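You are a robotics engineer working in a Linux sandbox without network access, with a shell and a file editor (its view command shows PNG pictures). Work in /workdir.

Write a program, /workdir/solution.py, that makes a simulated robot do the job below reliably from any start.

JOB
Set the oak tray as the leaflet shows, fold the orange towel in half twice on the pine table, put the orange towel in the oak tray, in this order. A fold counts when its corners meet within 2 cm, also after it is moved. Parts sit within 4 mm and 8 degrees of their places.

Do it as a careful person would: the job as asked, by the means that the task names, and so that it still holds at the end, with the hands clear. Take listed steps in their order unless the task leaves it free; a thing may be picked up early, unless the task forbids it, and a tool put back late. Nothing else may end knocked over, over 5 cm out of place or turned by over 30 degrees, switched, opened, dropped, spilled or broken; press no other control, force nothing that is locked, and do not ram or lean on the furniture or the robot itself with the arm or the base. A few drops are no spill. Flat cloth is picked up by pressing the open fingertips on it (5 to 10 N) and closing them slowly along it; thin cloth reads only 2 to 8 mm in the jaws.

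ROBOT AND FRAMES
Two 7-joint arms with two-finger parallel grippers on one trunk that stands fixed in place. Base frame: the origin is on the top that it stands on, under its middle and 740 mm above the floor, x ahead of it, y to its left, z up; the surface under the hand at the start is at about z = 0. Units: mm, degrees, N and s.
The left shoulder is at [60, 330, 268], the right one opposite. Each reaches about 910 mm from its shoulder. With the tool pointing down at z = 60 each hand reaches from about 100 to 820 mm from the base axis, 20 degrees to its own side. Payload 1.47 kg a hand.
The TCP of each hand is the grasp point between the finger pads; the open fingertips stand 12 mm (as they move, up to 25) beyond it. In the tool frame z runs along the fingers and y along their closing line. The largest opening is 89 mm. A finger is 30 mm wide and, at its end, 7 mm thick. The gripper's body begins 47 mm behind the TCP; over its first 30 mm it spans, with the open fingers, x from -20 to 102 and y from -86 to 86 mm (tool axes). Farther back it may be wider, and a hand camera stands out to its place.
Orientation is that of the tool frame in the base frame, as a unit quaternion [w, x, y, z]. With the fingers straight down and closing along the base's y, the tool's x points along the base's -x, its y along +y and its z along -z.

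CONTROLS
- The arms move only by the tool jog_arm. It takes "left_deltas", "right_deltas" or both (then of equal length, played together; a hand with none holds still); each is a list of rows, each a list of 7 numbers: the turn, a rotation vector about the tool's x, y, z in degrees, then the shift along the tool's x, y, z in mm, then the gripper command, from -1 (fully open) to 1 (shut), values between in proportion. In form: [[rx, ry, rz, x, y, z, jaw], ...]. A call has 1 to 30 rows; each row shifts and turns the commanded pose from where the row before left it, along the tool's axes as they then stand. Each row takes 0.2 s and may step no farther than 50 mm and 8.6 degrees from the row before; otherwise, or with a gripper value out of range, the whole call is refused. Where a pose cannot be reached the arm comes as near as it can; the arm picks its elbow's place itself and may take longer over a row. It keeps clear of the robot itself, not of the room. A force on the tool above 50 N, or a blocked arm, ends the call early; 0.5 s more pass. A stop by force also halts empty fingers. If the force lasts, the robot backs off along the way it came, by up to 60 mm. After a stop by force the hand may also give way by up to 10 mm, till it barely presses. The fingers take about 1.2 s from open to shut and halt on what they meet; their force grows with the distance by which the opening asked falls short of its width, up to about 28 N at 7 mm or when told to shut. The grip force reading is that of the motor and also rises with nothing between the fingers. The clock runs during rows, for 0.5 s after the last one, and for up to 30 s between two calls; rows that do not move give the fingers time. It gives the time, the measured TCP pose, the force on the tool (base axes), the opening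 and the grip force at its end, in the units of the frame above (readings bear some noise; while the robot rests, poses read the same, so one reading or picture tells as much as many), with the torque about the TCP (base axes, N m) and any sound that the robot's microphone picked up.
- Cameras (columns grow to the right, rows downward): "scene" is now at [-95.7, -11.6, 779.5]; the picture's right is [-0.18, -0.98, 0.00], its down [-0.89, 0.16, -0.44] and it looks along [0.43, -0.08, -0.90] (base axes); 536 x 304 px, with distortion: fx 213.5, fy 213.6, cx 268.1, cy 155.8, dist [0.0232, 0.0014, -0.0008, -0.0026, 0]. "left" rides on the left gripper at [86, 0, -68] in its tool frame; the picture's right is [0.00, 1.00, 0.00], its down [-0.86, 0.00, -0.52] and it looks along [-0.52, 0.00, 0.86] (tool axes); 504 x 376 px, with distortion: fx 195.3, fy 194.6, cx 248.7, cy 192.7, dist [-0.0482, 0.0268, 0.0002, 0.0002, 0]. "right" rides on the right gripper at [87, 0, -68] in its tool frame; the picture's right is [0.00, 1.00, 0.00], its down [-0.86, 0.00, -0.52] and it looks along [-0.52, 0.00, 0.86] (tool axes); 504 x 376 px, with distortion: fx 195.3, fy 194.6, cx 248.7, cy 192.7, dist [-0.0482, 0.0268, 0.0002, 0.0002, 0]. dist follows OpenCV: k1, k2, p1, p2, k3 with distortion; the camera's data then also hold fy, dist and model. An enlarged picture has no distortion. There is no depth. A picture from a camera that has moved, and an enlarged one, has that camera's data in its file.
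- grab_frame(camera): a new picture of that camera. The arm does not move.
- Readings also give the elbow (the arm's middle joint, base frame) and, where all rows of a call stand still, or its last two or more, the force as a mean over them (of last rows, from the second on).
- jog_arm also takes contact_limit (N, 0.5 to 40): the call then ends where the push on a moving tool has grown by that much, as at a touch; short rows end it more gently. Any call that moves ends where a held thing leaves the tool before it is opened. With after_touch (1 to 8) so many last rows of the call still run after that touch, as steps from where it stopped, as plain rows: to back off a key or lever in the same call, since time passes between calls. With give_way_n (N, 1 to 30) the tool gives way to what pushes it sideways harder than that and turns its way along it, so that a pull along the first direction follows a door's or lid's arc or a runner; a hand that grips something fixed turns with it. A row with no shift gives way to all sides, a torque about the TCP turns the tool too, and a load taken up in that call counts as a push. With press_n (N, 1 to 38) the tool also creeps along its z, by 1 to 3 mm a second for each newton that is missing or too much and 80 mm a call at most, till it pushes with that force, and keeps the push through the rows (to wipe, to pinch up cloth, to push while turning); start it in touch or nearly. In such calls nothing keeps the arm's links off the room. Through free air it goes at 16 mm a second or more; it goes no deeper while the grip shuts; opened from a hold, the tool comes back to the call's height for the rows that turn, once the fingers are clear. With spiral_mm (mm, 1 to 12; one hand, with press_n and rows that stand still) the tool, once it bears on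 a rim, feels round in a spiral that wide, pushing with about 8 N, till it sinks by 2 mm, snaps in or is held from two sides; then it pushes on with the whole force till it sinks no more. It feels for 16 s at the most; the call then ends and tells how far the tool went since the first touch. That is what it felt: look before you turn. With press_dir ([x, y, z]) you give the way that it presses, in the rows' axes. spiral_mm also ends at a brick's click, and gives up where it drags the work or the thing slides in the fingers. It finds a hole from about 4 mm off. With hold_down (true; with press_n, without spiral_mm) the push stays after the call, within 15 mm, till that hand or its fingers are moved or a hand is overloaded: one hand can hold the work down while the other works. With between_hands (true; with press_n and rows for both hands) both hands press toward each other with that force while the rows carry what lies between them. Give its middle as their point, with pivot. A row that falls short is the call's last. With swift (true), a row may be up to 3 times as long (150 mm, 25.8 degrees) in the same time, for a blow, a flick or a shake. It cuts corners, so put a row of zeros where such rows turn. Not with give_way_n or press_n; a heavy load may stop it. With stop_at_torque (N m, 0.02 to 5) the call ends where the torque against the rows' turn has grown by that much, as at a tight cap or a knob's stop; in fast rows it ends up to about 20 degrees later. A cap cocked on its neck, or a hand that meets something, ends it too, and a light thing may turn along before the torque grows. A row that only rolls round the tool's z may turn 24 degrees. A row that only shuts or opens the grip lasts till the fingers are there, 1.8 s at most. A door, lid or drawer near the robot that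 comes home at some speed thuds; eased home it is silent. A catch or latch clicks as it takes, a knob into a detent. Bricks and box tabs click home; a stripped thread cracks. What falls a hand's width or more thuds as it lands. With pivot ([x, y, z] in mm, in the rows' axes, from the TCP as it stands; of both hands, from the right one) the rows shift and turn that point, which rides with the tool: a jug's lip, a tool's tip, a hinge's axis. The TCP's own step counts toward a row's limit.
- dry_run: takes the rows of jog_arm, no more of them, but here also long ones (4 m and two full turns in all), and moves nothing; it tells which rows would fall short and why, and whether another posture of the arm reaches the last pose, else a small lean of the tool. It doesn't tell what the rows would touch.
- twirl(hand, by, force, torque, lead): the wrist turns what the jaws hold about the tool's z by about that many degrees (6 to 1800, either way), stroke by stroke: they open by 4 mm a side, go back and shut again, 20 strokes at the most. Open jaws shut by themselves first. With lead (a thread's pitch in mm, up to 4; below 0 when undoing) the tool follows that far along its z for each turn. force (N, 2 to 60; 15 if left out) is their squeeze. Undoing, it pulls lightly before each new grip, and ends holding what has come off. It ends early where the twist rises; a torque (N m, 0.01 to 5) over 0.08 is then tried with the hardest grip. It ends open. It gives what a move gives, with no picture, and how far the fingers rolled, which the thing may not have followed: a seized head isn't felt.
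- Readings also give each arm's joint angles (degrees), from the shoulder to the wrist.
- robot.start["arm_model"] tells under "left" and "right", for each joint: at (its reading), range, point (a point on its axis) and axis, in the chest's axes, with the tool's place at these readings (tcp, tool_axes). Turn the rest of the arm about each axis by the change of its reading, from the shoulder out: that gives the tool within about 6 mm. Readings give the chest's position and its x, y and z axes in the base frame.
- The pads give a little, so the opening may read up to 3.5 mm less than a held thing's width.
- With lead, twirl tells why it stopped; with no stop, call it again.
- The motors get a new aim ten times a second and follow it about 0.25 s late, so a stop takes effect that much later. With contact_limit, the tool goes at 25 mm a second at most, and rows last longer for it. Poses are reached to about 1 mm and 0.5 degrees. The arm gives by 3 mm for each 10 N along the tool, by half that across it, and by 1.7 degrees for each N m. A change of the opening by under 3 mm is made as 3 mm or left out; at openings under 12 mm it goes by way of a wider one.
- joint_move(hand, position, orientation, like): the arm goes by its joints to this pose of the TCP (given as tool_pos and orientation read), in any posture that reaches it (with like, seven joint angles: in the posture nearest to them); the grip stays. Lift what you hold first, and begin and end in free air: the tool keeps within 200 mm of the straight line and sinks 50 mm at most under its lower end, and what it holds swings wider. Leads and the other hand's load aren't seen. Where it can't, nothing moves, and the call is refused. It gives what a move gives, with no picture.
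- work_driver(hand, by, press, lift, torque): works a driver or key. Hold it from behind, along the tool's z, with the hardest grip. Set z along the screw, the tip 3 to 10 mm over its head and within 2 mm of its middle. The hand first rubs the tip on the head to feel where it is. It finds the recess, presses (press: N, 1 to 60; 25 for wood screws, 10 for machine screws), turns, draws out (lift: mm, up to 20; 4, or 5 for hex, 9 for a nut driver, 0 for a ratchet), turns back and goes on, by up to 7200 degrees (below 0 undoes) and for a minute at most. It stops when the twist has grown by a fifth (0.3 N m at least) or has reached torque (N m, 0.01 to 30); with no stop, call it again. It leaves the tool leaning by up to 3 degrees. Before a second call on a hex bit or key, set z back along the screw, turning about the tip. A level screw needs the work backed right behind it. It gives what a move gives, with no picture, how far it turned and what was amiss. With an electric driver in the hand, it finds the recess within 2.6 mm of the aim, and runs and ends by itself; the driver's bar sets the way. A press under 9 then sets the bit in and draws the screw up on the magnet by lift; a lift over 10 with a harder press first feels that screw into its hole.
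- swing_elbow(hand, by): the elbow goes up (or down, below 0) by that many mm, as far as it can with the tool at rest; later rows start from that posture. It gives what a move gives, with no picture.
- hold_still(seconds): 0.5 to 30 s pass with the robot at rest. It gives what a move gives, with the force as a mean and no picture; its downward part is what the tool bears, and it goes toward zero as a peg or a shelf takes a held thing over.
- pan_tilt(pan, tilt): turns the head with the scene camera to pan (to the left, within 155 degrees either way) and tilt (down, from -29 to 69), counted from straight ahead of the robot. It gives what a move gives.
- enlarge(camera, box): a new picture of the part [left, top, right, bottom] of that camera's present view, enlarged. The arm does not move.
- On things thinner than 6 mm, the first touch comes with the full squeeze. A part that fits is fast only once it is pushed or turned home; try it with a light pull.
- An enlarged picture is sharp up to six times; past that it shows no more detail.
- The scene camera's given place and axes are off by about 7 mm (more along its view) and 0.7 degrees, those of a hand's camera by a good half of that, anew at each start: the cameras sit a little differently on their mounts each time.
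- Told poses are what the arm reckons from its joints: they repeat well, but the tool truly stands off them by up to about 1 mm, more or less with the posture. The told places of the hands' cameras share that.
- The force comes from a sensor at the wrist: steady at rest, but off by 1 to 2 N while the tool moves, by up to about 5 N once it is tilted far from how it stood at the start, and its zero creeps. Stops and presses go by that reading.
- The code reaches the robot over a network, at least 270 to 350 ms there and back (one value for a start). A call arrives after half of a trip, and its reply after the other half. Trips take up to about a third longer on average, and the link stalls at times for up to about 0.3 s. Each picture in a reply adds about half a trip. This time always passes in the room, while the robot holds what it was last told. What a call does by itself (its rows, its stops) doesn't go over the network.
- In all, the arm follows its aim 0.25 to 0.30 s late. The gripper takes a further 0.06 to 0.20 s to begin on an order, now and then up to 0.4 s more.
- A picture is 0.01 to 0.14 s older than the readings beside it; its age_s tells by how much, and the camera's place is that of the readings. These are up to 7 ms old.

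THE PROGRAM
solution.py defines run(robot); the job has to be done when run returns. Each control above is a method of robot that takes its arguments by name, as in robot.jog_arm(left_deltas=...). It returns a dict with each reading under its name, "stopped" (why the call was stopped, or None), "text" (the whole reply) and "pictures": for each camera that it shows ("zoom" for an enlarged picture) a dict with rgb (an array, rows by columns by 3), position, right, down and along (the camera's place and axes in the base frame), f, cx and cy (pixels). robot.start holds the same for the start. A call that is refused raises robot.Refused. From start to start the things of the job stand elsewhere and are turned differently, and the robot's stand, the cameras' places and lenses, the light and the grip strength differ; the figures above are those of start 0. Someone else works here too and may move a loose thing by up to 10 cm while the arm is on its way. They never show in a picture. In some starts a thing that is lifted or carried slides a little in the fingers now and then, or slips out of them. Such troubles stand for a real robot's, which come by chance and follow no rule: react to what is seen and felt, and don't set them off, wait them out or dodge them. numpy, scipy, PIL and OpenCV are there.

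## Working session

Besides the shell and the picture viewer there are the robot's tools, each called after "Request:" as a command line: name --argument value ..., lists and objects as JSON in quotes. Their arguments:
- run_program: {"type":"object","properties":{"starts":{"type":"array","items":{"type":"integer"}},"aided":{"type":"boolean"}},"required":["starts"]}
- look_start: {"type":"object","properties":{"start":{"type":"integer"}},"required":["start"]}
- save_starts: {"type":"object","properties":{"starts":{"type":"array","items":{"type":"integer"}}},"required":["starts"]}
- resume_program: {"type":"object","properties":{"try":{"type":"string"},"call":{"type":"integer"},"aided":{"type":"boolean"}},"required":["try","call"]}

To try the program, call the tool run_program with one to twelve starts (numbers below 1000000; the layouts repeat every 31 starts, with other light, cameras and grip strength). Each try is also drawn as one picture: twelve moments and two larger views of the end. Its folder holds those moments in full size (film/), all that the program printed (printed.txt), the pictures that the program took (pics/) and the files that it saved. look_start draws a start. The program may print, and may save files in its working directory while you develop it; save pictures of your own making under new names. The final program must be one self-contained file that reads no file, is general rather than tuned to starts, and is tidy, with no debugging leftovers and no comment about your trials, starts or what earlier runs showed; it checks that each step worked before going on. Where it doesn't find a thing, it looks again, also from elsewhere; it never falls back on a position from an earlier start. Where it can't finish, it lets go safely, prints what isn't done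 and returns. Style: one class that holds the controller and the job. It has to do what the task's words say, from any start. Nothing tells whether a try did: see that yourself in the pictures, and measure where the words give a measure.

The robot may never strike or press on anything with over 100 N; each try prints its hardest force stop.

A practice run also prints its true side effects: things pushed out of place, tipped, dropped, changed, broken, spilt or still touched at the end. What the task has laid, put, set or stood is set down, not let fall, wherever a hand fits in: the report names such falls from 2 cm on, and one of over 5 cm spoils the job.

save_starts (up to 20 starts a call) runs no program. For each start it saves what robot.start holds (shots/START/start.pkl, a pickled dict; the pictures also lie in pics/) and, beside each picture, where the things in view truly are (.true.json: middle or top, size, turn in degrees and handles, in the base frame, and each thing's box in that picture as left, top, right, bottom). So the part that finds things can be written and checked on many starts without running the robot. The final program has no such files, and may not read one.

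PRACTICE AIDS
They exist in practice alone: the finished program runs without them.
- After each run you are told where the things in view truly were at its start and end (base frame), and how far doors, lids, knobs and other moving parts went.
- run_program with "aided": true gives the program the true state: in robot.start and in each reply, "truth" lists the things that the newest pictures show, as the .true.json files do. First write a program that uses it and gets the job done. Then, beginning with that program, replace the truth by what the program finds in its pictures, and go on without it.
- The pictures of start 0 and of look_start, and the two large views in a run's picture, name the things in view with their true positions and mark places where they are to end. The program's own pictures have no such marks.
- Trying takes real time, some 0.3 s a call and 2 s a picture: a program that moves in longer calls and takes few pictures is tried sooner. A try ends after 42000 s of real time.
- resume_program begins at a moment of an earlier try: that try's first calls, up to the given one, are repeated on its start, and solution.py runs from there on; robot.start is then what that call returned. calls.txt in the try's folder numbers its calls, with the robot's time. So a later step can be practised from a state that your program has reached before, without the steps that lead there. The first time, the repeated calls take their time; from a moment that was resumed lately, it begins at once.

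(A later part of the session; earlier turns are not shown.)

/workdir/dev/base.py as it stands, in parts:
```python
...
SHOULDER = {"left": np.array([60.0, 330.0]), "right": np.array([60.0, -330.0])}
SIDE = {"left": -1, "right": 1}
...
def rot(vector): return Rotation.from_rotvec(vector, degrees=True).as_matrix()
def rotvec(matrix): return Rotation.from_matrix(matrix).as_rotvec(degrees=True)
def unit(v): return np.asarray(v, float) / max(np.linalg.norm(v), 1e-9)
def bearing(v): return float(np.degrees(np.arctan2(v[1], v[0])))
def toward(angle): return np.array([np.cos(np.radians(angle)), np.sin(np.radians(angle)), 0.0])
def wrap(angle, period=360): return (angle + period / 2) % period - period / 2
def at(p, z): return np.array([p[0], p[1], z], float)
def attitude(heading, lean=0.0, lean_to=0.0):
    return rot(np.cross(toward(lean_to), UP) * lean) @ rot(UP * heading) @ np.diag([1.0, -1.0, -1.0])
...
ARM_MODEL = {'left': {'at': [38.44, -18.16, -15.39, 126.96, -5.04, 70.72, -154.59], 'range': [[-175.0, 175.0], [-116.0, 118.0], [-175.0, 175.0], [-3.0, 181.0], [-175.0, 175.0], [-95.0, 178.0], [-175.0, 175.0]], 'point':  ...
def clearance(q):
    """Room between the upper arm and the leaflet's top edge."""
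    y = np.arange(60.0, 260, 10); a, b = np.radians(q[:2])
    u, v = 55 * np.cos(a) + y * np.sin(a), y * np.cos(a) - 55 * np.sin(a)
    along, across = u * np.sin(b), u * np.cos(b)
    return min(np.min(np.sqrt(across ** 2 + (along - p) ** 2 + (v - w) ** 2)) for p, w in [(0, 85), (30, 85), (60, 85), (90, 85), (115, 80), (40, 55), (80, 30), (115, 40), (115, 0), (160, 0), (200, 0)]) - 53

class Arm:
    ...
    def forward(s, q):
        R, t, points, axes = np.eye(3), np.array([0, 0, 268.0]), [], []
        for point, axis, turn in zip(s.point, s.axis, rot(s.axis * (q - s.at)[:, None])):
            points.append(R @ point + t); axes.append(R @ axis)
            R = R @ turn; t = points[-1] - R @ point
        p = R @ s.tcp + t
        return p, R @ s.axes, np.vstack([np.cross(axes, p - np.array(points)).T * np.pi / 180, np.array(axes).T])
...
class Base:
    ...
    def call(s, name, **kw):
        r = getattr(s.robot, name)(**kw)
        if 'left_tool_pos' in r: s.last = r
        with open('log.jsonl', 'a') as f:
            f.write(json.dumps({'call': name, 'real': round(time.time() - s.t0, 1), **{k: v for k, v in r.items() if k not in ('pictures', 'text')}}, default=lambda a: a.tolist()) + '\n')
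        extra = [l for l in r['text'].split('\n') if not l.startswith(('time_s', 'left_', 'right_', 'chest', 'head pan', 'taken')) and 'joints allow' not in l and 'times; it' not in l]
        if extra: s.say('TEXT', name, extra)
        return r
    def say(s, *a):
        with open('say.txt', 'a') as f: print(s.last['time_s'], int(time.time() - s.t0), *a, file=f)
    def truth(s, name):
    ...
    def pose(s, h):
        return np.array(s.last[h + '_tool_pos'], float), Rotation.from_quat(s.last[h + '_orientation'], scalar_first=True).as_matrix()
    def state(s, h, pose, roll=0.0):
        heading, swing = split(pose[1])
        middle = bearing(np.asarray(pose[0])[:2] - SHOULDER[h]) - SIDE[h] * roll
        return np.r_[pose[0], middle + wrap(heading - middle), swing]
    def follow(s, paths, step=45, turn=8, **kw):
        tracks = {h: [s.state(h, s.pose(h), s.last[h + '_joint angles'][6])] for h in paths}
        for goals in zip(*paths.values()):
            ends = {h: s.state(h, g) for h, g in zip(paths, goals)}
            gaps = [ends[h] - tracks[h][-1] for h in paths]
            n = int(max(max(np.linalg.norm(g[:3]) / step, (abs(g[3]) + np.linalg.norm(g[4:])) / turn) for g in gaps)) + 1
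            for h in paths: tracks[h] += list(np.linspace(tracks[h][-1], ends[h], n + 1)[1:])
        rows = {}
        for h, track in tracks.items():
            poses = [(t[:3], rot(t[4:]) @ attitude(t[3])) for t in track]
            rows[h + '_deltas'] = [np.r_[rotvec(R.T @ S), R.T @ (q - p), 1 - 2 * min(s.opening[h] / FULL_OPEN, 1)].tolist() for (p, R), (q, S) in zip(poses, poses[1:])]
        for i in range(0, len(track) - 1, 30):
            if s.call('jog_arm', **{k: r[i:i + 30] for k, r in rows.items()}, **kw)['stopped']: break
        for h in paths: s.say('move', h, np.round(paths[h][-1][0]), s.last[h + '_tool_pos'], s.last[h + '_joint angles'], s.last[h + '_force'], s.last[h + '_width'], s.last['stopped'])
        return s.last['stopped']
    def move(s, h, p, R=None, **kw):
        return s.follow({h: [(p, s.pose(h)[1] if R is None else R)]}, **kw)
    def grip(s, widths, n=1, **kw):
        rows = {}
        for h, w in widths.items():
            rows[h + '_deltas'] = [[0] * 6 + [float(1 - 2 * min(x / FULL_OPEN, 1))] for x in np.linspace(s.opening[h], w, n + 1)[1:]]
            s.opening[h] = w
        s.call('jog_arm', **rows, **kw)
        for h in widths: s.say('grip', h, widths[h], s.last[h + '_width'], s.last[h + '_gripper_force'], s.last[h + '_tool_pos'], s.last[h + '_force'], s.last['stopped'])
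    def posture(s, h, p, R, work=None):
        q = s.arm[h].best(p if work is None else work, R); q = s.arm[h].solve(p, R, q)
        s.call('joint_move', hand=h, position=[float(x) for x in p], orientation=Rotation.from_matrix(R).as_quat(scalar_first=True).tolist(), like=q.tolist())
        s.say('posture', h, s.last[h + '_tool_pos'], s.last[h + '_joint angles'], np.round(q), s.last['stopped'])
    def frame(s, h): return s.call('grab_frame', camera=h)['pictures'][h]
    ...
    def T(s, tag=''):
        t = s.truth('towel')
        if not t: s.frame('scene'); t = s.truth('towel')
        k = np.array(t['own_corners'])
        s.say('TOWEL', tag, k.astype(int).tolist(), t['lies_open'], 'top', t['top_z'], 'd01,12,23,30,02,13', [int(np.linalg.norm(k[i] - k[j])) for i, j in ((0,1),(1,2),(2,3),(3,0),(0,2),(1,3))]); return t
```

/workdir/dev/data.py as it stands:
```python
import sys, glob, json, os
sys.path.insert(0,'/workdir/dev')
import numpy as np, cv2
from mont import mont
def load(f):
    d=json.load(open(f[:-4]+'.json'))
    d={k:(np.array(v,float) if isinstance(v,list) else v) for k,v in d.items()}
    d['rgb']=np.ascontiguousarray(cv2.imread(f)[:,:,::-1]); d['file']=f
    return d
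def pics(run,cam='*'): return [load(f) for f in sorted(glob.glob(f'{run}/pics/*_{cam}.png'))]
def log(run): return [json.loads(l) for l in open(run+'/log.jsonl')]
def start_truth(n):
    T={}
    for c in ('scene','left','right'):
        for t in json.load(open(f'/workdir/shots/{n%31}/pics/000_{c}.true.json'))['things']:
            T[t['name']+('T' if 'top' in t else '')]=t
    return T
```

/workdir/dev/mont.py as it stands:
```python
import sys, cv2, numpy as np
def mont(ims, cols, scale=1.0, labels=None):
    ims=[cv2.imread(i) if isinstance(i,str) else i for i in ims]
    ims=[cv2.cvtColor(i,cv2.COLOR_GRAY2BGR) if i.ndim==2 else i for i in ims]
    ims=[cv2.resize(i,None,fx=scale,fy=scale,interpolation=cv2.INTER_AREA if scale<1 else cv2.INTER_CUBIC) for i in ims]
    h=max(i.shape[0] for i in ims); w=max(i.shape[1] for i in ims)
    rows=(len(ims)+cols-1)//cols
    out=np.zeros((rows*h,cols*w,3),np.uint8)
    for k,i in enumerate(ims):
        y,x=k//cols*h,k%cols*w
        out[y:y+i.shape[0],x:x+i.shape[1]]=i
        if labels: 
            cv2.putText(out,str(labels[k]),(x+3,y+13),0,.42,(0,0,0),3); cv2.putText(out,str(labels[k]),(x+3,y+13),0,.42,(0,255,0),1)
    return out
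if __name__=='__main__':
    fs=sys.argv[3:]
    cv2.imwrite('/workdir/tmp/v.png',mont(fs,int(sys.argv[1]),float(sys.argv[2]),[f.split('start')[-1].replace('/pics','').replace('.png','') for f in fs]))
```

View /workdir/tmp/v.png

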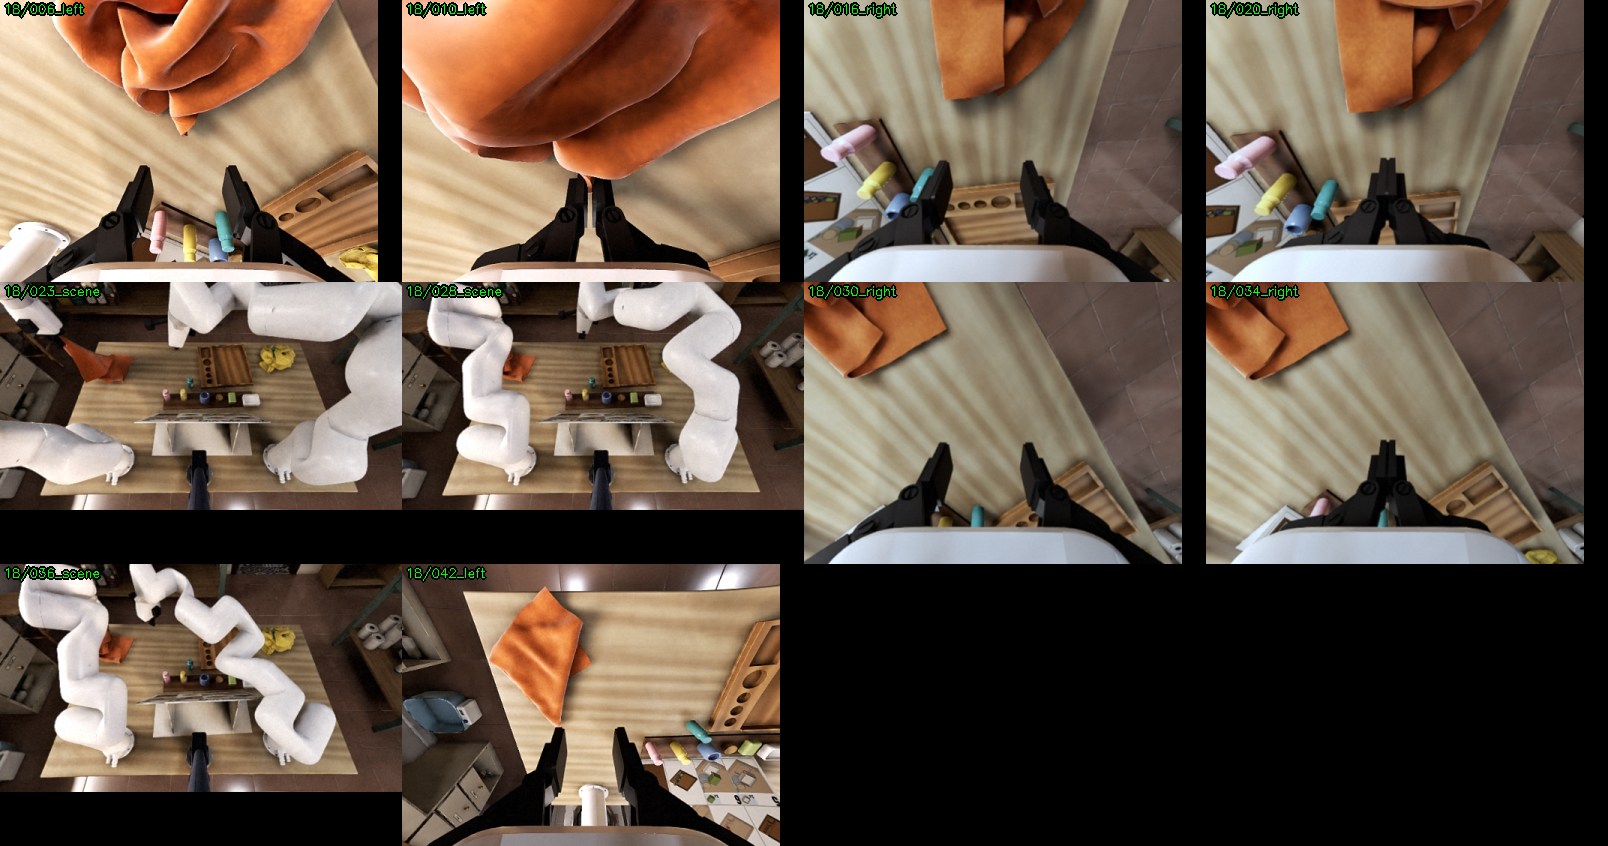

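```bash
cd /workdir; grep -h "TOWEL hang" runs/008_start*/say.txt; python3 - <<'EOF'
s=open('/workdir/dev/base.py').read()
s=s.replace("'head pan', 'taken')","'head pan', 'taken', 'hardest', 'stops so')")
s=s.replace("print(s.last['time_s'], int(time.time() - s.t0), *a, file=f)","print(' '.join(map(str, (s.last['time_s'], *a))).replace(', ', ',').replace('.0,', ',').replace('.0]', ']').replace(' None', ''), file=f)")
s=s.replace("s.say('move', h, np.round(paths[h][-1][0]), s.last[h + '_tool_pos'], s.last[h + '_joint angles'],","s.say('move', h[0], s.last[h + '_tool_pos'], 'err', round(np.linalg.norm(s.pose(h)[0] - paths[h][-1][0])), [int(x) for x in s.last[h + '_joint angles']], 'clr', int(clearance(s.last[h + '_joint angles'])),")
s=s.replace("'d01,12,23,30,02,13'","'d'")
open('/workdir/dev/base.py','w').write(s)
EOF
cat > dev/e1.py <<'EOF'
def run(robot):
    s = Base(robot)
    def corners(): return np.array(s.T()['own_corners'])
    def pinch(h, i, inward=None):
        t = s.T(); k = np.array(t['own_corners'][i]); c = np.array(t['centre'])
        a = bearing(c - k) if inward is None else inward
        az = bearing(k[:2] - SHOULDER[h])
        R = attitude(az + wrap(a - az, 180)); p = k + 14 * toward(a)
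        s.opening[h] = 60
        s.move(h, at(p, 130), R); s.frame(h)
        s.move(h, at(p, 25.5), R, step=30)
        s.grip({h: 0}); s.T(); s.frame(h)
        return p, R
    s.follow({'left': [([480, 300, 330], attitude(-110))], 'right': [([480, -260, 330], attitude(110))]})
    s.posture('left', [480, 300, 330], attitude(-70))
    s.posture('right', [480, -200, 330], attitude(70))
    side = attitude(60, 70, 60)
    s.move('right', [440, -20, 250], side)
    p, R = pinch('left', 1)
    s.follow({'left': [(at(p, 250), R), ([540, 280, 600], attitude(0, 35, 0))]}, step=40)
    s.call('hold_still', seconds=1); k = corners(); s.frame('right')
    turn = np.clip(wrap(-120 - bearing(k[3] - k[1])), -130, 130)
    s.move('left', [540, 280, 600], attitude(turn, 35, 0)); s.call('hold_still', seconds=1); k = corners(); s.frame('right')
    diag = np.linalg.norm(k[3] - k[1])
    g = k[3] + 14 * unit(k[1] - k[3]) - 8 * side[:, 2]
    s.move('right', g - 90 * side[:, 2], side); s.frame('right')
    s.move('right', g, side, step=25); s.grip({'right': 0}); s.frame('right'); s.T()
    Rr = attitude(60, 35, 60); Rl = attitude(turn, 20, -60); y0 = 70; y1 = y0 + diag - 20
    s.follow({'left': [([500, 400, 520], Rl), ([440, y1, 300], Rl)], 'right': [([500, 130, 250], Rr), ([440, y0, 300], Rr)]}, step=35); s.T('diag'); s.frame('scene')
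    s.follow({'left': [([440, y1, 250], Rl), ([650, y1, 45], Rl)], 'right': [([440, y0, 250], Rr), ([650, y0, 45], attitude(60, 30, 40))]}, step=30); s.T('diag laid')
    s.grip({'left': 40})
    s.move('left', [600, y1 - 50, 200], Rl); s.move('left', [520, 300, 250], attitude(0)); s.frame('left')
    p, R = pinch('left', 2, 0)
    Rr = attitude(60, 30, 40); Rl = attitude(0); y1 = y0 + diag * .8 - 20
    s.follow({'left': [(at(p, 250), R), ([480, y1, 380], Rl)], 'right': [([580, y0, 250], Rr), ([470, y0, 380], Rr)]}, step=35); s.T('edge'); s.frame('scene')
    s.follow({'left': [([430, y1, 320], Rl), ([440, y1, 270], Rl), ([670, y1, 40], Rl)], 'right': [([420, y0, 320], Rr), ([430, y0, 270], Rr), ([660, y0, 40], Rr)]}, step=30); s.T('laid flat')
    s.frame('left'); s.frame('right')
    s.grip({'right': 40, 'left': 40})
    s.follow({'left': [([670, y1, 120], Rl), ([600, 260, 280], Rl)], 'right': [([640, y0 - 20, 120], Rr), ([480, -100, 280], Rr)]}); s.T('free'); s.frame('left')
EOF
cat dev/base.py dev/e1.py > solution.py
```

```text
19.1 35 TOWEL hang [[608, 286, 194], [540, 278, 520], [570, 272, 331], [612, 339, 104]] 0.14 top 555.0 d01,12,23,30,02,13 [333, 191, 240, 104, 142, 426]
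21.1 35 TOWEL hang [[621, 285, 197], [541, 276, 516], [563, 279, 328], [622, 356, 109]] 0.14 top 552.0 d01,12,23,30,02,13 [329, 189, 239, 113, 143, 422]
17.6 32 TOWEL hang [[615, 288, 195], [538, 280, 519], [566, 278, 333], [610, 334, 104]] 0.14 top 554.0 d01,12,23,30,02,13 [333, 188, 239, 102, 146, 424]
```

Request:
run_program --starts '[25,15,4]' --aided true

```text
start 25: the program ran to its end; ended at 74 s after 40 calls; force stops 0; side effects: none; picture: runs/009_start25/film.png
truly, at the start (base frame, mm): oak tray middle [573.0, -186.0, 12.0], turned 91.0 degrees; teal miniature middle [384.0, 85.0, 44.0], turned 127.0 degrees; pink miniature middle [368.0, 211.0, 14.0], turned 1.0 degrees; yellow miniature middle [345.0, 35.0, 44.0], turned 90.0 degrees; stoneware crock middle [361.0, -25.0, 31.0], turned 158.0 degrees; wide cork middle [359.0, -112.0, 19.0], turned -95.0 degrees; china dish middle [345.0, -237.0, 20.0], turned 90.0 degrees; olive soap tablet middle [345.0, -164.0, 19.0], turned 90.0 degrees; orange towel middle [579.0, 283.0, 20.0], its own corners [[547.0, 348.0, 3.0], [473.0, 231.0, 15.0], [666.0, 247.0, 3.0], [636.0, 334.0, 8.0]], 31% lying open; pine table top [340.0, -10.0, 0.0], turned -90.0 degrees; oak tray top [574.0, -224.0, 6.0], turned 91.0 degrees; yellow t-shirt middle [606.0, -441.0, 31.0], its own corners (two of the hem, then the upper outer ends) [[574.0, -453.0, 9.0], [600.0, -460.0, 1.0], [664.0, -528.0, 1.0], [579.0, -342.0, 2.0]], the middle of its top edge [650.0, -425.0, 2.0], 22% lying open; oak tray leaflet middle [168.0, 41.0, 133.0], turned 91.0 degrees; toiletries board middle [345.0, -50.0, 4.0], turned 90.0 degrees
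truly, at the end (base frame, mm): oak tray middle [573.0, -186.0, 12.0], turned 91.0 degrees; teal miniature middle [384.0, 85.0, 44.0], turned 127.0 degrees; pink miniature middle [368.0, 211.0, 14.0], turned 1.0 degrees; yellow miniature middle [345.0, 35.0, 44.0], turned 90.0 degrees; stoneware crock middle [361.0, -25.0, 31.0], turned 158.0 degrees; wide cork middle [359.0, -112.0, 19.0], turned -95.0 degrees; china dish middle [345.0, -237.0, 20.0], turned 90.0 degrees; olive soap tablet middle [345.0, -164.0, 19.0], turned 90.0 degrees; orange towel middle [422.0, 457.0, 23.0], its own corners [[440.0, 420.0, 3.0], [539.0, 469.0, 3.0], [393.0, 468.0, 48.0], [422.0, 439.0, 3.0]], 24% lying open; pine table top [340.0, -10.0, 0.0], turned -90.0 degrees; oak tray top [574.0, -224.0, 6.0], turned 91.0 degrees; toiletries board middle [345.0, -50.0, 4.0], turned 90.0 degrees; oak tray leaflet middle [168.0, 41.0, 133.0], turned 91.0 degrees

start 15: the program ran to its end; ended at 69 s after 40 calls; force stops 0; side effects: none; picture: runs/009_start15/film.png
truly, at the start (base frame, mm): oak tray middle [569.0, -211.0, 12.0], turned 84.0 degrees; teal miniature middle [346.0, 27.0, 44.0], turned -23.0 degrees; pink miniature middle [364.0, 90.0, 44.0], turned -94.0 degrees; yellow miniature middle [321.0, -155.0, 44.0], turned 111.0 degrees; stoneware crock middle [345.0, -80.0, 31.0], turned 90.0 degrees; wide cork middle [379.0, -143.0, 19.0], turned 9.0 degrees; china dish middle [345.0, -287.0, 20.0], turned 90.0 degrees; olive soap tablet middle [345.0, -214.0, 19.0], turned 90.0 degrees; orange towel middle [506.0, 173.0, 26.0], its own corners [[510.0, 250.0, 4.0], [406.0, 155.0, 15.0], [593.0, 123.0, 3.0], [499.0, 231.0, 84.0]], 23%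 lying open; pine table top [340.0, -60.0, 0.0], turned -90.0 degrees; oak tray top [565.0, -249.0, 6.0], turned 84.0 degrees; yellow t-shirt middle [606.0, -491.0, 31.0], its own corners (two of the hem, then the upper outer ends) [[574.0, -503.0, 9.0], [600.0, -510.0, 1.0], [664.0, -578.0, 1.0], [579.0, -392.0, 2.0]], the middle of its top edge [650.0, -475.0, 2.0], 22% lying open; oak tray leaflet middle [166.0, 16.0, 133.0], turned 90.0 degrees; toiletries board middle [345.0, -100.0, 4.0], turned 90.0 degrees
truly, at the end (base frame, mm): oak tray middle [569.0, -211.0, 12.0], turned 84.0 degrees; teal miniature middle [346.0, 27.0, 44.0], turned -23.0 degrees; pink miniature middle [364.0, 90.0, 44.0], turned -94.0 degrees; yellow miniature middle [321.0, -155.0, 44.0], turned 111.0 degrees; stoneware crock middle [345.0, -80.0, 31.0], turned 90.0 degrees; wide cork middle [379.0, -143.0, 19.0], turned 9.0 degrees; china dish middle [345.0, -287.0, 20.0], turned 90.0 degrees; olive soap tablet middle [345.0, -214.0, 19.0], turned 90.0 degrees; orange towel middle [511.0, 236.0, 12.0], its own corners [[515.0, 63.0, 4.0], [516.0, 422.0, 3.0], [433.0, 420.0, 3.0], [427.0, 32.0, 3.0]], 54% lying open; pine table top [340.0, -60.0, 0.0], turned -90.0 degrees; oak tray top [565.0, -249.0, 6.0], turned 84.0 degrees; toiletries board middle [345.0, -100.0, 4.0], turned 90.0 degrees; oak tray leaflet middle [166.0, 16.0, 133.0], turned 90.0 degrees

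start 4: the program ran to its end; ended at 64 s after 40 calls; force stops 0; side effects: none; picture: runs/009_start4/film.png
truly, at the start (base frame, mm): oak tray middle [577.0, -181.0, 12.0], turned 89.0 degrees; teal miniature middle [387.0, 99.0, 44.0], turned -121.0 degrees; pink miniature middle [345.0, 147.0, 44.0], turned 90.0 degrees; yellow miniature middle [329.0, 65.0, 44.0], turned 85.0 degrees; stoneware crock middle [371.0, -28.0, 31.0], turned -157.0 degrees; wide cork middle [353.0, -102.0, 19.0], turned 3.0 degrees; china dish middle [324.0, -261.0, 20.0], turned 79.0 degrees; olive soap tablet middle [345.0, -164.0, 19.0], turned 90.0 degrees; orange towel middle [598.0, 281.0, 20.0], its own corners [[573.0, 349.0, 3.0], [493.0, 234.0, 15.0], [687.0, 241.0, 3.0], [671.0, 328.0, 9.0]], 30% lying open; pine table top [340.0, -10.0, 0.0], turned -90.0 degrees; oak tray top [576.0, -219.0, 6.0], turned 89.0 degrees; yellow t-shirt middle [606.0, -441.0, 31.0], its own corners (two of the hem, then the upper outer ends) [[574.0, -453.0, 9.0], [600.0, -460.0, 1.0], [664.0, -528.0, 1.0], [579.0, -342.0, 2.0]], the middle of its top edge [650.0, -425.0, 2.0], 22% lying open; oak tray leaflet middle [165.0, 21.0, 133.0], turned 91.0 degrees; toiletries board middle [345.0, -50.0, 4.0], turned 90.0 degrees
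truly, at the end (base frame, mm): oak tray middle [577.0, -181.0, 12.0], turned 89.0 degrees; teal miniature middle [387.0, 99.0, 44.0], turned -121.0 degrees; pink miniature middle [345.0, 147.0, 44.0], turned 90.0 degrees; yellow miniature middle [329.0, 65.0, 44.0], turned 85.0 degrees; stoneware crock middle [371.0, -28.0, 31.0], turned -157.0 degrees; wide cork middle [353.0, -102.0, 19.0], turned 3.0 degrees; china dish middle [324.0, -261.0, 20.0], turned 79.0 degrees; olive soap tablet middle [345.0, -164.0, 19.0], turned 90.0 degrees; orange towel middle [488.0, 215.0, 15.0], its own corners [[471.0, 120.0, 3.0], [453.0, 416.0, 5.0], [417.0, 311.0, 3.0], [490.0, 29.0, 12.0]], 39% lying open; pine table top [340.0, -10.0, 0.0], turned -90.0 degrees; oak tray top [576.0, -219.0, 6.0], turned 89.0 degrees; toiletries board middle [345.0, -50.0, 4.0], turned 90.0 degrees; oak tray leaflet middle [165.0, 21.0, 133.0], turned 91.0 degrees
```

```bash
cd /workdir; cut -c1-200 runs/009_start15/say.txt | tail -n +10 | head -45; grep -hE "TEXT|grip" runs/009_start{25,4}/say.txt | cut -c1-200; python3 dev/mont.py 4 0.75 $(ls runs/009_start15/pics/*.png | tail -n +6 | head -12)
```

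```text
19.4 TOWEL  [[510,250,4],[405,155,12],[593,123,3],[500,232,83]] 0.23 top 92.0 d [141,190,164,81,151,141]
23.9 move l [543,279.9,599.4] err 3 [37,-13,-22,80,-13,77,12] clr 52 [0,0,-0.8] 5.7
25.8 TOWEL  [[546,233,263],[537,280,580],[587,279,395],[612,281,172]] 0.14 top 610.0 d [320,191,224,122,145,414]
30.5 move l [540.2,280.4,599.9] err 0 [53,-16,-33,81,-19,78,-103] clr 65 [-0.1,-0.1,0] 5.7
32.4 TOWEL  [[557,303,232],[554,292,593],[516,249,365],[494,258,139]] 0.14 top 599.0 d [361,235,227,121,149,459]
34.8 move r [449.5,179.7,186.5] err 1 [174,-63,-105,128,18,-50,-70] clr 46 [-0.6,-1.8,-0.2] 88.8
37.4 TEXT jog_arm ['right hand out of reach,approached as far as the arm can: row 2 (row 2: joint 1 at its end (1 is at the shoulder); short by 17.0 mm and 0.0 degrees)']
37.4 move r [463.2,202.2,175.8] err 61 [175,-84,-92,119,24,-54,-98] clr 38 [-0.7,-1.5,0] 88.8
39.9 grip right 0 3.2 22.7 [462.9,202.2,177] [-0.7,-1.9,-0.4]
39.9 TOWEL  [[581,312,234],[554,292,593],[524,253,363],[496,268,143]] 0.14 top 599.0 d [360,235,222,132,152,454]
42.0 TEXT jog_arm ['right hand out of reach,approached as far as the arm can: row 3 (row 3: joint 1 at its end (1 is at the shoulder); short by 5.0 mm and 2.0 degrees)']
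42.0 move l [515.5,351.7,552.4] err 307 [56,-16,-50,78,-3,90,-116] clr 67 [0,-0.3,-0.8] 5.7
42.0 move r [483.5,162.4,217.7] err 131 [175,-58,-92,103,80,-43,-124] clr 47 [-0.9,-1,0.2] 2.7
42.0 TOWEL diag [[499,349,189],[527,361,541],[514,332,317],[531,198,166]] 0.16 top 555.0 d [353,226,202,156,129,408]
46.8 TEXT jog_arm ['right hand out of reach,approached as far as the arm can: row 17 (row 17: joint 1 at its end (1 is at the shoulder); short by 22.0 mm and 1.0 degrees)']
46.8 move l [543.9,509.6,146.8] err 147 [87,-37,-106,115,-20,52,-131] clr 88 [0,-0.7,-0.2] 5.7
46.8 move r [529.7,69,161.3] err 167 [175,-70,-88,88,90,-64,-151] clr 42 [-0.2,-0.3,0.4] 2.7
46.8 TOWEL diag laid [[516,168,4],[553,517,132],[451,409,4],[573,89,99]] 0.25 top 158.0 d [373,196,355,136,249,429]
48.5 grip left 40 39.7 0.0 [543.7,509.6,146.9] [0,-0.1,0.1]
50.2 move l [599.8,458.8,199.6] err 1 [98,-37,-106,105,-19,57,-124] clr 90 [-0.2,-0.4,0] 39.7
54.7 move l [519,300.6,250.2] err 1 [105,11,-105,116,11,67,-5] clr 76 [0.4,0.1,0] 39.7
54.7 TOWEL  [[506,118,5],[535,469,3],[460,380,4],[573,72,108]] 0.33 top 159.0 d [352,116,344,131,266,412]
56.8 move l [474.2,380.3,130.1] err 0 [100,5,-107,136,7,45,-13] clr 77 [0,-0.1,0] 60.5
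59.0 move l [474.1,380.2,25.5] err 0 [116,-22,-126,138,-34,32,18] clr 89 [-0.4,-0.1,1] 60.5
61.0 grip left 0 4.3 22.9 [476,380,28.6] [-0.2,-0.8,7.3]
61.0 TOWEL  [[506,118,5],[537,470,3],[466,381,1],[568,71,106]] 0.35 top 159.0 d [353,113,342,127,266,413]
62.6 TEXT jog_arm ['right hand out of reach,approached as far as the arm can: row 1 (row 1: joint 1 at its end (1 is at the shoulder); short by 12.0 mm and 1.0 degrees)']
62.6 move l [473.6,381.1,57] err 325 [109,-17,-118,138,-27,36,13] clr 88 [0,-0.2,-0.3] 4.3
62.6 move r [531.5,67.8,163.5] err 225 [175,-70,-88,88,90,-64,-151] clr 42 [-0.4,-0.6,0.4] 2.7
62.6 TOWEL edge [[506,118,5],[521,463,3],[464,383,29],[569,70,107]] 0.35 top 161.0 d [345,101,339,129,269,409]
64.6 TEXT jog_arm ['right hand out of reach,approached as far as the arm can: row 3 (row 3: joint 1 at its end (1 is at the shoulder); short by 11.0 mm and 1.0 degrees)']
64.6 move l [458.1,393.3,144.6] err 238 [102,15,-112,137,18,49,-23] clr 73 [-0.1,-0.4,-0.5] 4.3
64.6 move r [501.2,67.1,207.8] err 231 [175,-64,-86,91,94,-68,-147] clr 44 [-0.8,-0.6,0.4] 2.7
64.6 TOWEL laid flat [[503,66,17],[511,421,3],[449,395,117],[532,69,147]] 0.37 top 205.0 d [355,132,337,133,348,380]
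67.1 grip right 40 40.0 0.0 [501.1,67.4,207.9] [-0.5,-0.7,0.6]
67.1 grip left 40 40.5 0.1 [458.9,393.3,144.8] [0,-0.2,-0.2]
68.4 TEXT jog_arm ['right hand out of reach,approached as far as the arm can: row 1 (row 1: joint 1 at its end (1 is at the shoulder); short by 26.0 mm and 1.0 degrees)']
68.4 move l [501.4,397.8,139.9] err 220 [95,-10,-102,129,-14,49,1] clr 83 [-0.5,0.7,0.1] 40.5
68.4 move r [508.2,65.4,205.3] err 184 [175,-64,-86,90,94,-67,-148] clr 44 [-0.3,-0.7,0.4] 40.0
68.4 TOWEL free [[515,63,4],[516,422,3],[433,420,3],[427,32,3]] 0.54 top 46.0 d [359,83,388,93,366,400]
19.9 grip left 0 3.6 27.7 [485.8,237.4,25.5] [0,-0.3,0.4]
36.1 TEXT jog_arm ['right hand out of reach,approached as far as the arm can: row 6 (row 6: joint 1 at its end (1 is at the shoulder); short by 9.0 mm and 0.0 degrees)']
37.7 TEXT jog_arm ['right hand out of reach,approached as far as the arm can: row 1 (row 1: joint 1 at its end (1 is at the shoulder); short by 24.0 mm and 0.0 degrees)']
40.0 grip right 0 0.0 22.9 [430.2,194.4,184.7] [-0.6,0.3,-0.5]
42.4 TEXT jog_arm ['right hand out of reach,approached as far as the arm can: row 4 (row 4: joint 1 at its end (1 is at the shoulder); short by 20.0 mm and 6.0 degrees)']
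47.9 TEXT jog_arm ['right hand out of reach,approached as far as the arm can: row 16 (row 16: joint 1 at its end (1 is at the shoulder); short by 22.0 mm and 1.0 degrees)']
50.4 grip left 40 39.6 0.1 [544,517.5,147.4] [-0.2,-0.1,-0.2]
64.5 grip left 0 15.2 26.7 [435.7,489.8,37.9] [1,-3.6,30.1]
66.8 TEXT jog_arm ['right hand out of reach,approached as far as the arm can: row 1 (row 1: joint 1 at its end (1 is at the shoulder); short by 12.0 mm and 1.0 degrees)']
69.4 TEXT jog_arm ['right hand out of reach,approached as far as the arm can: row 4 (row 4: joint 1 at its end (1 is at the shoulder); short by 19.0 mm and 1.0 degrees)']
72.4 grip right 40 40.0 0.0 [499.2,67.3,212.5] [-0.3,0.2,-0.2]
72.4 grip left 40 39.6 0.0 [428.2,463.1,162] [-0.2,-0.1,0]
73.5 TEXT jog_arm ['right hand out of reach,approached as far as the arm can: row 1 (row 1: joint 1 at its end (1 is at the shoulder); short by 21.0 mm and 1.0 degrees)']
16.0 grip left 0 4.0 27.7 [505.9,240,26] [0,0.3,0.2]
35.5 grip right 0 2.6 27.7 [563.7,203.6,158.1] [-0.9,0,0]
37.1 TEXT jog_arm ['right hand out of reach,approached as far as the arm can: row 2 (row 2: joint 1 at its end (1 is at the shoulder); short by 13.0 mm and 3.0 degrees)']
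42.0 TEXT jog_arm ['right hand out of reach,approached as far as the arm can: row 18 (row 18: joint 1 at its end (1 is at the shoulder); short by 26.0 mm and 1.0 degrees)']
43.6 grip left 40 39.6 0.1 [543.4,511.6,146.7] [0.5,0,-0.3]
56.3 grip left 0 13.5 27.1 [526.7,297,33.6] [0.5,-1.8,16.4]
58.1 TEXT jog_arm ['right hand out of reach,approached as far as the arm can: row 1 (row 1: joint 1 at its end (1 is at the shoulder); short by 12.0 mm and 1.0 degrees)']
60.0 TEXT jog_arm ['right hand out of reach,approached as far as the arm can: row 3 (row 3: joint 1 at its end (1 is at the shoulder); short by 9.0 mm and 1.0 degrees)']
62.5 grip right 40 39.6 0.0 [504.6,67.7,203.1] [-0.3,-0.1,-0.1]
62.5 grip left 40 40.3 0.0 [496.9,330.8,128.5] [0.1,0.4,0.1]
63.6 TEXT jog_arm ['right hand out of reach,approached as far as the arm can: row 1 (row 1: joint 1 at its end (1 is at the shoulder); short by 26.0 mm and 1.0 degrees)']
```

View /workdir/tmp/v.png

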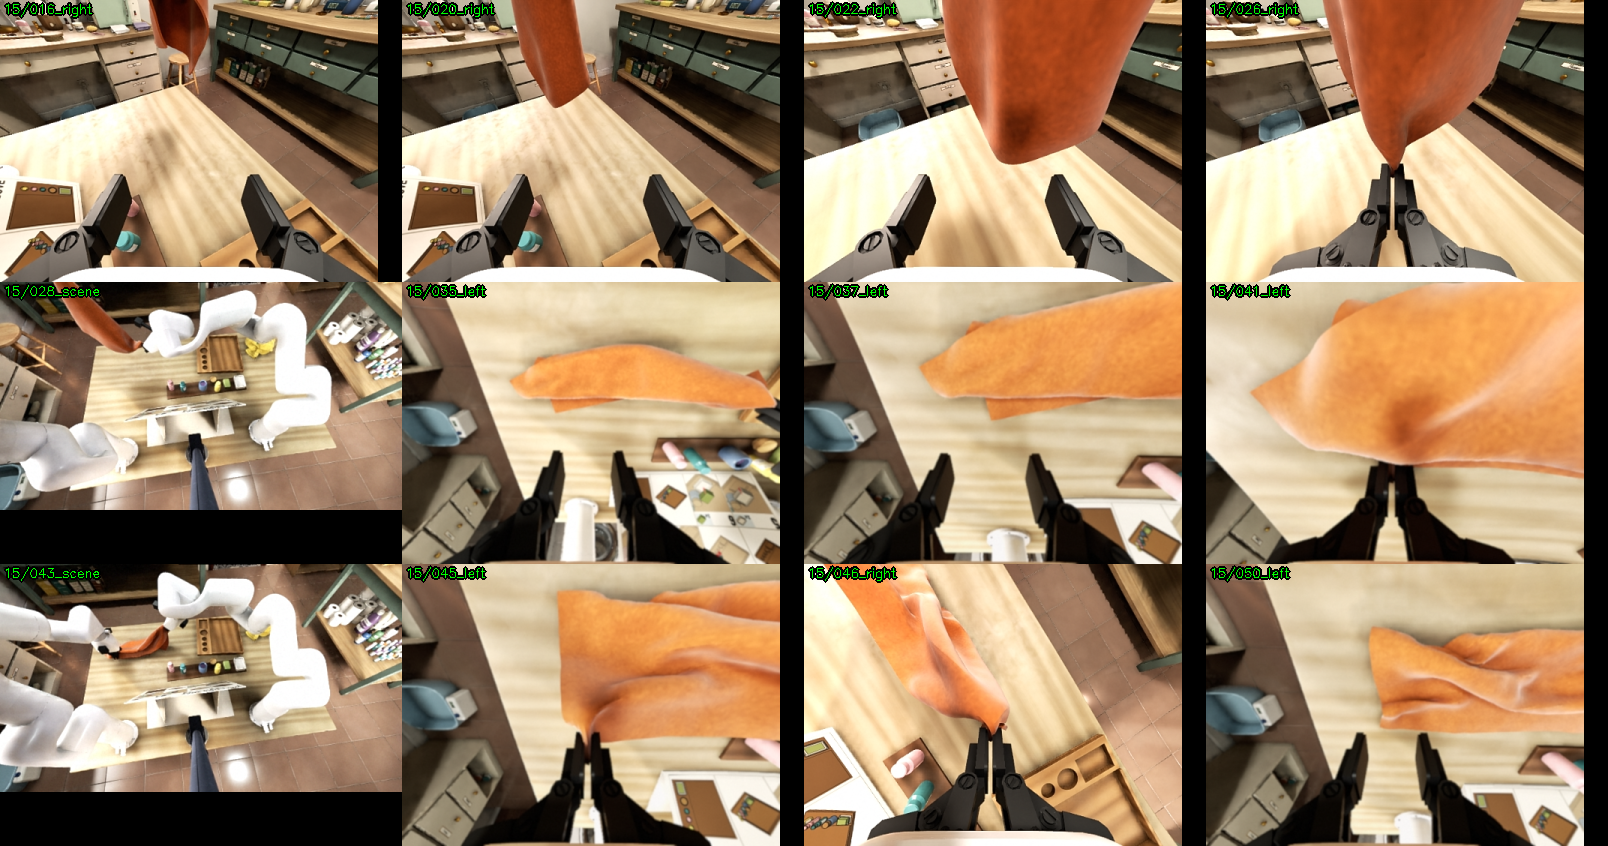

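```bash
cd /workdir; cat > tmp/emu.py <<'EOF'
import sys; sys.path.insert(0,'dev')
from data import *
from base import *
np.set_printoptions(precision=0,suppress=True,linewidth=200)
class R: start=None
def moves(run):
    L=log(run)
    for a,b in zip(L,L[1:]):
        if b['call']!='jog_arm' or 'left_tool_pos' not in a: continue
        for h in SIDE:
            if np.abs(np.array(a[h+'_joint angles'])-b[h+'_joint angles']).max()>8: yield h,a,b
def fill(run):
    L=[r for r in log(run) if 'left_tool_pos' in r]
    return L
B=Base.__new__(Base)
for run in ['runs/006_start2','runs/009_start15']:
    L=fill(run)
    for a,b in list(zip(L,L[1:]))[:16]:
        if b['call']!='jog_arm': continue
        for h in SIDE:
            q0=np.array(a[h+'_joint angles']); q1=np.array(b[h+'_joint angles'])
            if abs(q0-q1).max()<8: continue
            A=Arm(ARM_MODEL[h],h)
            B.last=a; s0=B.state(h,B.pose(h),q0[6]); B.last=b; s1=B.state(h,B.pose(h))
            q=q0.copy()
            for t in np.linspace(s0,s1,40):
                for _ in range(2):
                    p,Rm,J=A.forward(q); e=np.r_[t[:3]-p,rotvec(rot(t[4:])@attitude(t[3])@Rm.T)]
                    q+=np.linalg.pinv(J)@e
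            print(h[0],q0,q1,q-q1)
EOF
python3 tmp/emu.py
```

```text
l [ 14. -10.  -2. 111.  -1.  79. -59.] [ 22.   7.  12. 108.  -2.  65.  35.] [ 0. -0. -0.  0.  0. -0.  0.]
l [ 22.   7.  12. 108.  -2.  65.  35.] [ 26.   7.   8. 109.  -1.  64. 114.] [ 0. -0. -0.  0.  0. -0.  0.]
l [ 26.   7.   8. 109.  -1.  64. 114.] [13. 21. 13. 87. 20. 98. 44.] [ 0.  0. -0.  0. -0. -0. -0.]
l [13. 21. 13. 87. 20. 98. 44.] [ -8. -18. -12. 118.  -4.  80. -19.] [ 0. -0. -0.  0. -0.  0.  0.]
r [ 11.  -7.  -2. 108.  -0.  79. -61.] [  8. -12.   7. 129.   2.  63.  14.] [ 0. -0. -0.  0. -0.  0. -0.]
r [  8. -12.   7. 129.   2.  63.  14.] [ 22.  11.  22. 104.  -4.  66.  45.] [ 0.  0. -0.  0.  0. -0. -0.]
r [ 22.  11.  22. 104.  -4.  66.  45.] [ 16.  38.  23.  62.  18. 121.  44.] [-0.  0.  0. -0. -0. -0.  0.]
r [ 16.  38.  23.  62.  18. 121.  44.] [ 21.   5.   7. 110.  -1.  65. 108.] [-0.  0.  0. -0. -0.  0.  0.]
r [ 21.   5.   7. 110.  -1.  65. 108.] [ 6. 22.  8. 94. -3. 65. 15.] [-0.  0.  0. -0. -0.  0.  0.]
r [ 6. 22.  8. 94. -3. 65. 15.] [ -4.  11.  20. 109.  -4.  61. -83.] [-0.  0.  1.  0. -0. -0.  0.]
r [ -4.  11.  20. 109.  -4.  61. -83.] [ 20.  19.   6. 102.  -2.  59.  87.] [-0.  0.  1.  0. -0. -0.  0.]
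r [ 20.  19.   6. 102.  -2.  59.  87.] [  4.  15.  18. 109.  -6.  57.  -5.] [ 3. -0. -3.  0.  1. -0. -1.]
r [  4.  15.  18. 109.  -6.  57.  -5.] [ -6.  23.  28. 100. -12.  60. -93.] [-0.  0.  1. -0. -0.  0.  0.]
r [ 53.  -9. -32. 109.  -5.  79. -48.] [118. -56. -78. 160.  18. -33. -70.] [-0. -0.  0.  0.  0.  0. -0.]
l [ 44. -14. -35. 112.  -8.  80. -59.] [ 40.  -5. -15. 140.  -2.  45.  37.] [ 2. -0. -2. -0. -0.  0.  0.]
l [ 40.  -5. -15. 140.  -2.  45.  37.] [ 39.  11. -13. 144.   6.  26.  32.] [ 1.  0. -1.  0.  0. -0. -0.]
l [ 39.  10. -13. 144.   5.  25.  32.] [ 37. -13. -22.  81. -13.  77.  13.] [-1.  0.  1. -0.  0.  0. -0.]
l [ 37. -13. -22.  81. -13.  77.  13.] [  54.  -16.  -33.   81.  -20.   78. -104.] [-1.  0.  1.  0.  0. -0. -0.]
r [118. -56. -78. 160.  18. -33. -70.] [ 174.  -63. -105.  128.   18.  -51.  -70.] [ 0.  0. -0. -0.  0.  0.  0.]
r [ 174.  -63. -105.  128.   18.  -51.  -70.] [175. -85. -92. 119.  25. -55. -99.] [  3.  19. -15.   3.  -8.   6.  28.]
l [  54.  -16.  -33.   81.  -20.   78. -104.] [  57.  -16.  -51.   79.   -4.   90. -117.] [-2.  1.  1.  0.  1. -0. -1.]
r [175. -85. -92. 119.  25. -55. -99.] [ 175.  -58.  -92.  103.   80.  -44. -124.] [ 0. -4.  3. -0. -2. -4. -1.]
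l [  57.  -16.  -51.   79.   -4.   90. -117.] [  88.  -38. -106.  115.  -20.   52. -132.] [ 4.  7. -6.  0. 10. -2. -7.]
r [ 175.  -58.  -92.  103.   80.  -44. -124.] [ 175.  -71.  -88.   89.   91.  -65. -151.] [ 0.  7. -7. -0.  8.  7. -1.]
```

```bash
cd /workdir
cat > tmp/c.py <<'EOF'
import sys; sys.path.insert(0,'dev')
from data import *
from base import *
np.set_printoptions(precision=0,suppress=True,linewidth=200)
for run in ['runs/008_start18','runs/008_start4','runs/008_start25','runs/006_start2','runs/006_start3']:
    last=None
    for r in log(run):
        t=[t for t in r.get('truth',[]) if 'leafl' in t['name']]
        if 'right_joint angles' in r: q=r['right_joint angles']
        if not t: continue
        t=t[0]; key=(t['centre'],t['yaw'],t['tilt'])
        if key!=last or (q[1]>50 and r['call']=='jog_arm'):
            c=np.array(t['centre'])+51*toward(t['yaw']+90)-210*toward(t['yaw'])-[60,-330,0]
            a,b=np.radians(q[:2]); out=[]
            for d in (0,40):
                k=c+d*toward(t['yaw']); u=k@toward(q[0]); v=k@toward(q[0]+90); out.append(np.array([u*np.sin(b)-3*np.cos(b),v,u*np.cos(b)+3*np.sin(b)]))
            print(run[5:],r['time_s'],q[:3],key,'along,v,across',*out)
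        last=key
EOF
python3 tmp/c.py
```

```text
008_start18 6.3 [53.7, -9.5, -33.4] ([166.0, -14.0, 133.0], 89.0, 0) along,v,across [-22.  22. 114.] [-28.  45. 147.]
008_start18 29.3 [51.1, 58.7, -17.8] ([167.0, -14.0, 133.0], 89.0, 0) along,v,across [98. 26. 63.] [125.  51.  79.]
008_start18 32.0 [51.8, 60.9, -16.9] ([173.0, -14.0, 133.0], 90.0, 0) along,v,across [105.  17.  62.] [132.  42.  77.]
008_start18 33.9 [51.8, 60.9, -16.9] ([173.0, -14.0, 133.0], 90.0, 0) along,v,across [105.  17.  62.] [132.  42.  77.]
008_start18 59.0 [75.6, 27.7, -23.7] ([183.0, -13.0, 133.0], 92.0, 0) along,v,across [ 54. -51. 109.] [ 72. -39. 143.]
008_start4 9.3 [53.4, -9.5, -33.0] ([165.0, 21.0, 133.0], 91.0, 0) along,v,across [-27.  37. 144.] [-32.  62. 176.]
008_start4 26.7 [46.7, 66.1, -16.3] ([170.0, 27.0, 133.0], 92.0, 0) along,v,across [137.  51.  64.] [163.  80.  75.]
008_start4 28.4 [45.9, 70.7, -14.3] ([174.0, 30.0, 133.0], 92.0, 0) along,v,across [146.  53.  54.] [172.  82.  63.]
008_start4 30.4 [46.0, 70.5, -14.4] ([174.0, 30.0, 133.0], 92.0, 0) along,v,across [146.  52.  55.] [172.  81.  64.]
008_start4 43.9 [49.7, 29.6, -15.2] ([174.0, 31.0, 133.0], 92.0, 0) along,v,across [ 76.  43. 140.] [ 91.  70. 166.]
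008_start4 47.4 [51.4, 68.5, -16.7] ([174.0, 31.0, 133.0], 92.0, 0) along,v,across [148.  38.  62.] [177.  64.  73.]
008_start4 48.8 [51.6, 68.6, -16.7] ([174.0, 31.0, 133.0], 92.0, 0) along,v,across [149.  38.  61.] [177.  64.  73.]
008_start4 50.6 [51.6, 68.6, -16.7] ([174.0, 31.0, 133.0], 92.0, 0) along,v,across [149.  38.  61.] [177.  64.  73.]
008_start4 52.2 [51.6, 68.6, -16.7] ([175.0, 30.0, 133.0], 92.0, 0) along,v,across [148.  36.  61.] [177.  62.  73.]
008_start25 12.3 [52.7, -9.3, -32.4] ([168.0, 41.0, 133.0], 91.0, 0) along,v,across [-29.  49. 162.] [-35.  74. 192.]
008_start25 30.5 [45.7, 68.2, -16.2] ([168.0, 41.0, 133.0], 91.0, 0) along,v,across [145.  68.  61.] [171.  97.  72.]
008_start25 32.2 [45.1, 64.6, -8.1] ([168.0, 41.0, 133.0], 91.0, 0) along,v,across [140.  70.  70.] [165.  99.  82.]
008_start25 34.2 [45.0, 64.6, -8.2] ([168.0, 41.0, 133.0], 91.0, 0) along,v,across [140.  70.  70.] [165.  99.  82.]
008_start25 45.4 [41.5, 28.9, -5.3] ([168.0, 42.0, 133.0], 91.0, 0) along,v,across [ 71.  80. 135.] [ 83. 111. 157.]
008_start25 60.0 [69.1, 27.2, -17.7] ([169.0, 42.0, 133.0], 90.0, 0) along,v,across [ 76.   4. 154.] [ 93.  18. 188.]
006_start2 2.2 [48.3, -13.1, -34.4] ([172.0, -58.0, 133.0], 91.0, 0) along,v,across [-23.  -8.  86.] [-30.  20. 114.]
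006_start2 42.1 [-4.4, 10.8, 20.2] ([174.0, -59.0, 133.0], 91.0, 0) along,v,across [ 9. 65. 61.] [  8. 105.  58.]
006_start3 1.9 [62.1, -15.6, -45.8] ([172.0, -55.0, 133.0], 90.0, 0) along,v,across [-26. -23.  82.] [-36.  -5. 116.]
006_start3 43.4 [-5.1, 10.7, 21.0] ([175.0, -55.0, 133.0], 91.0, 0) along,v,across [ 9. 70. 61.] [  8. 110.  57.]
```

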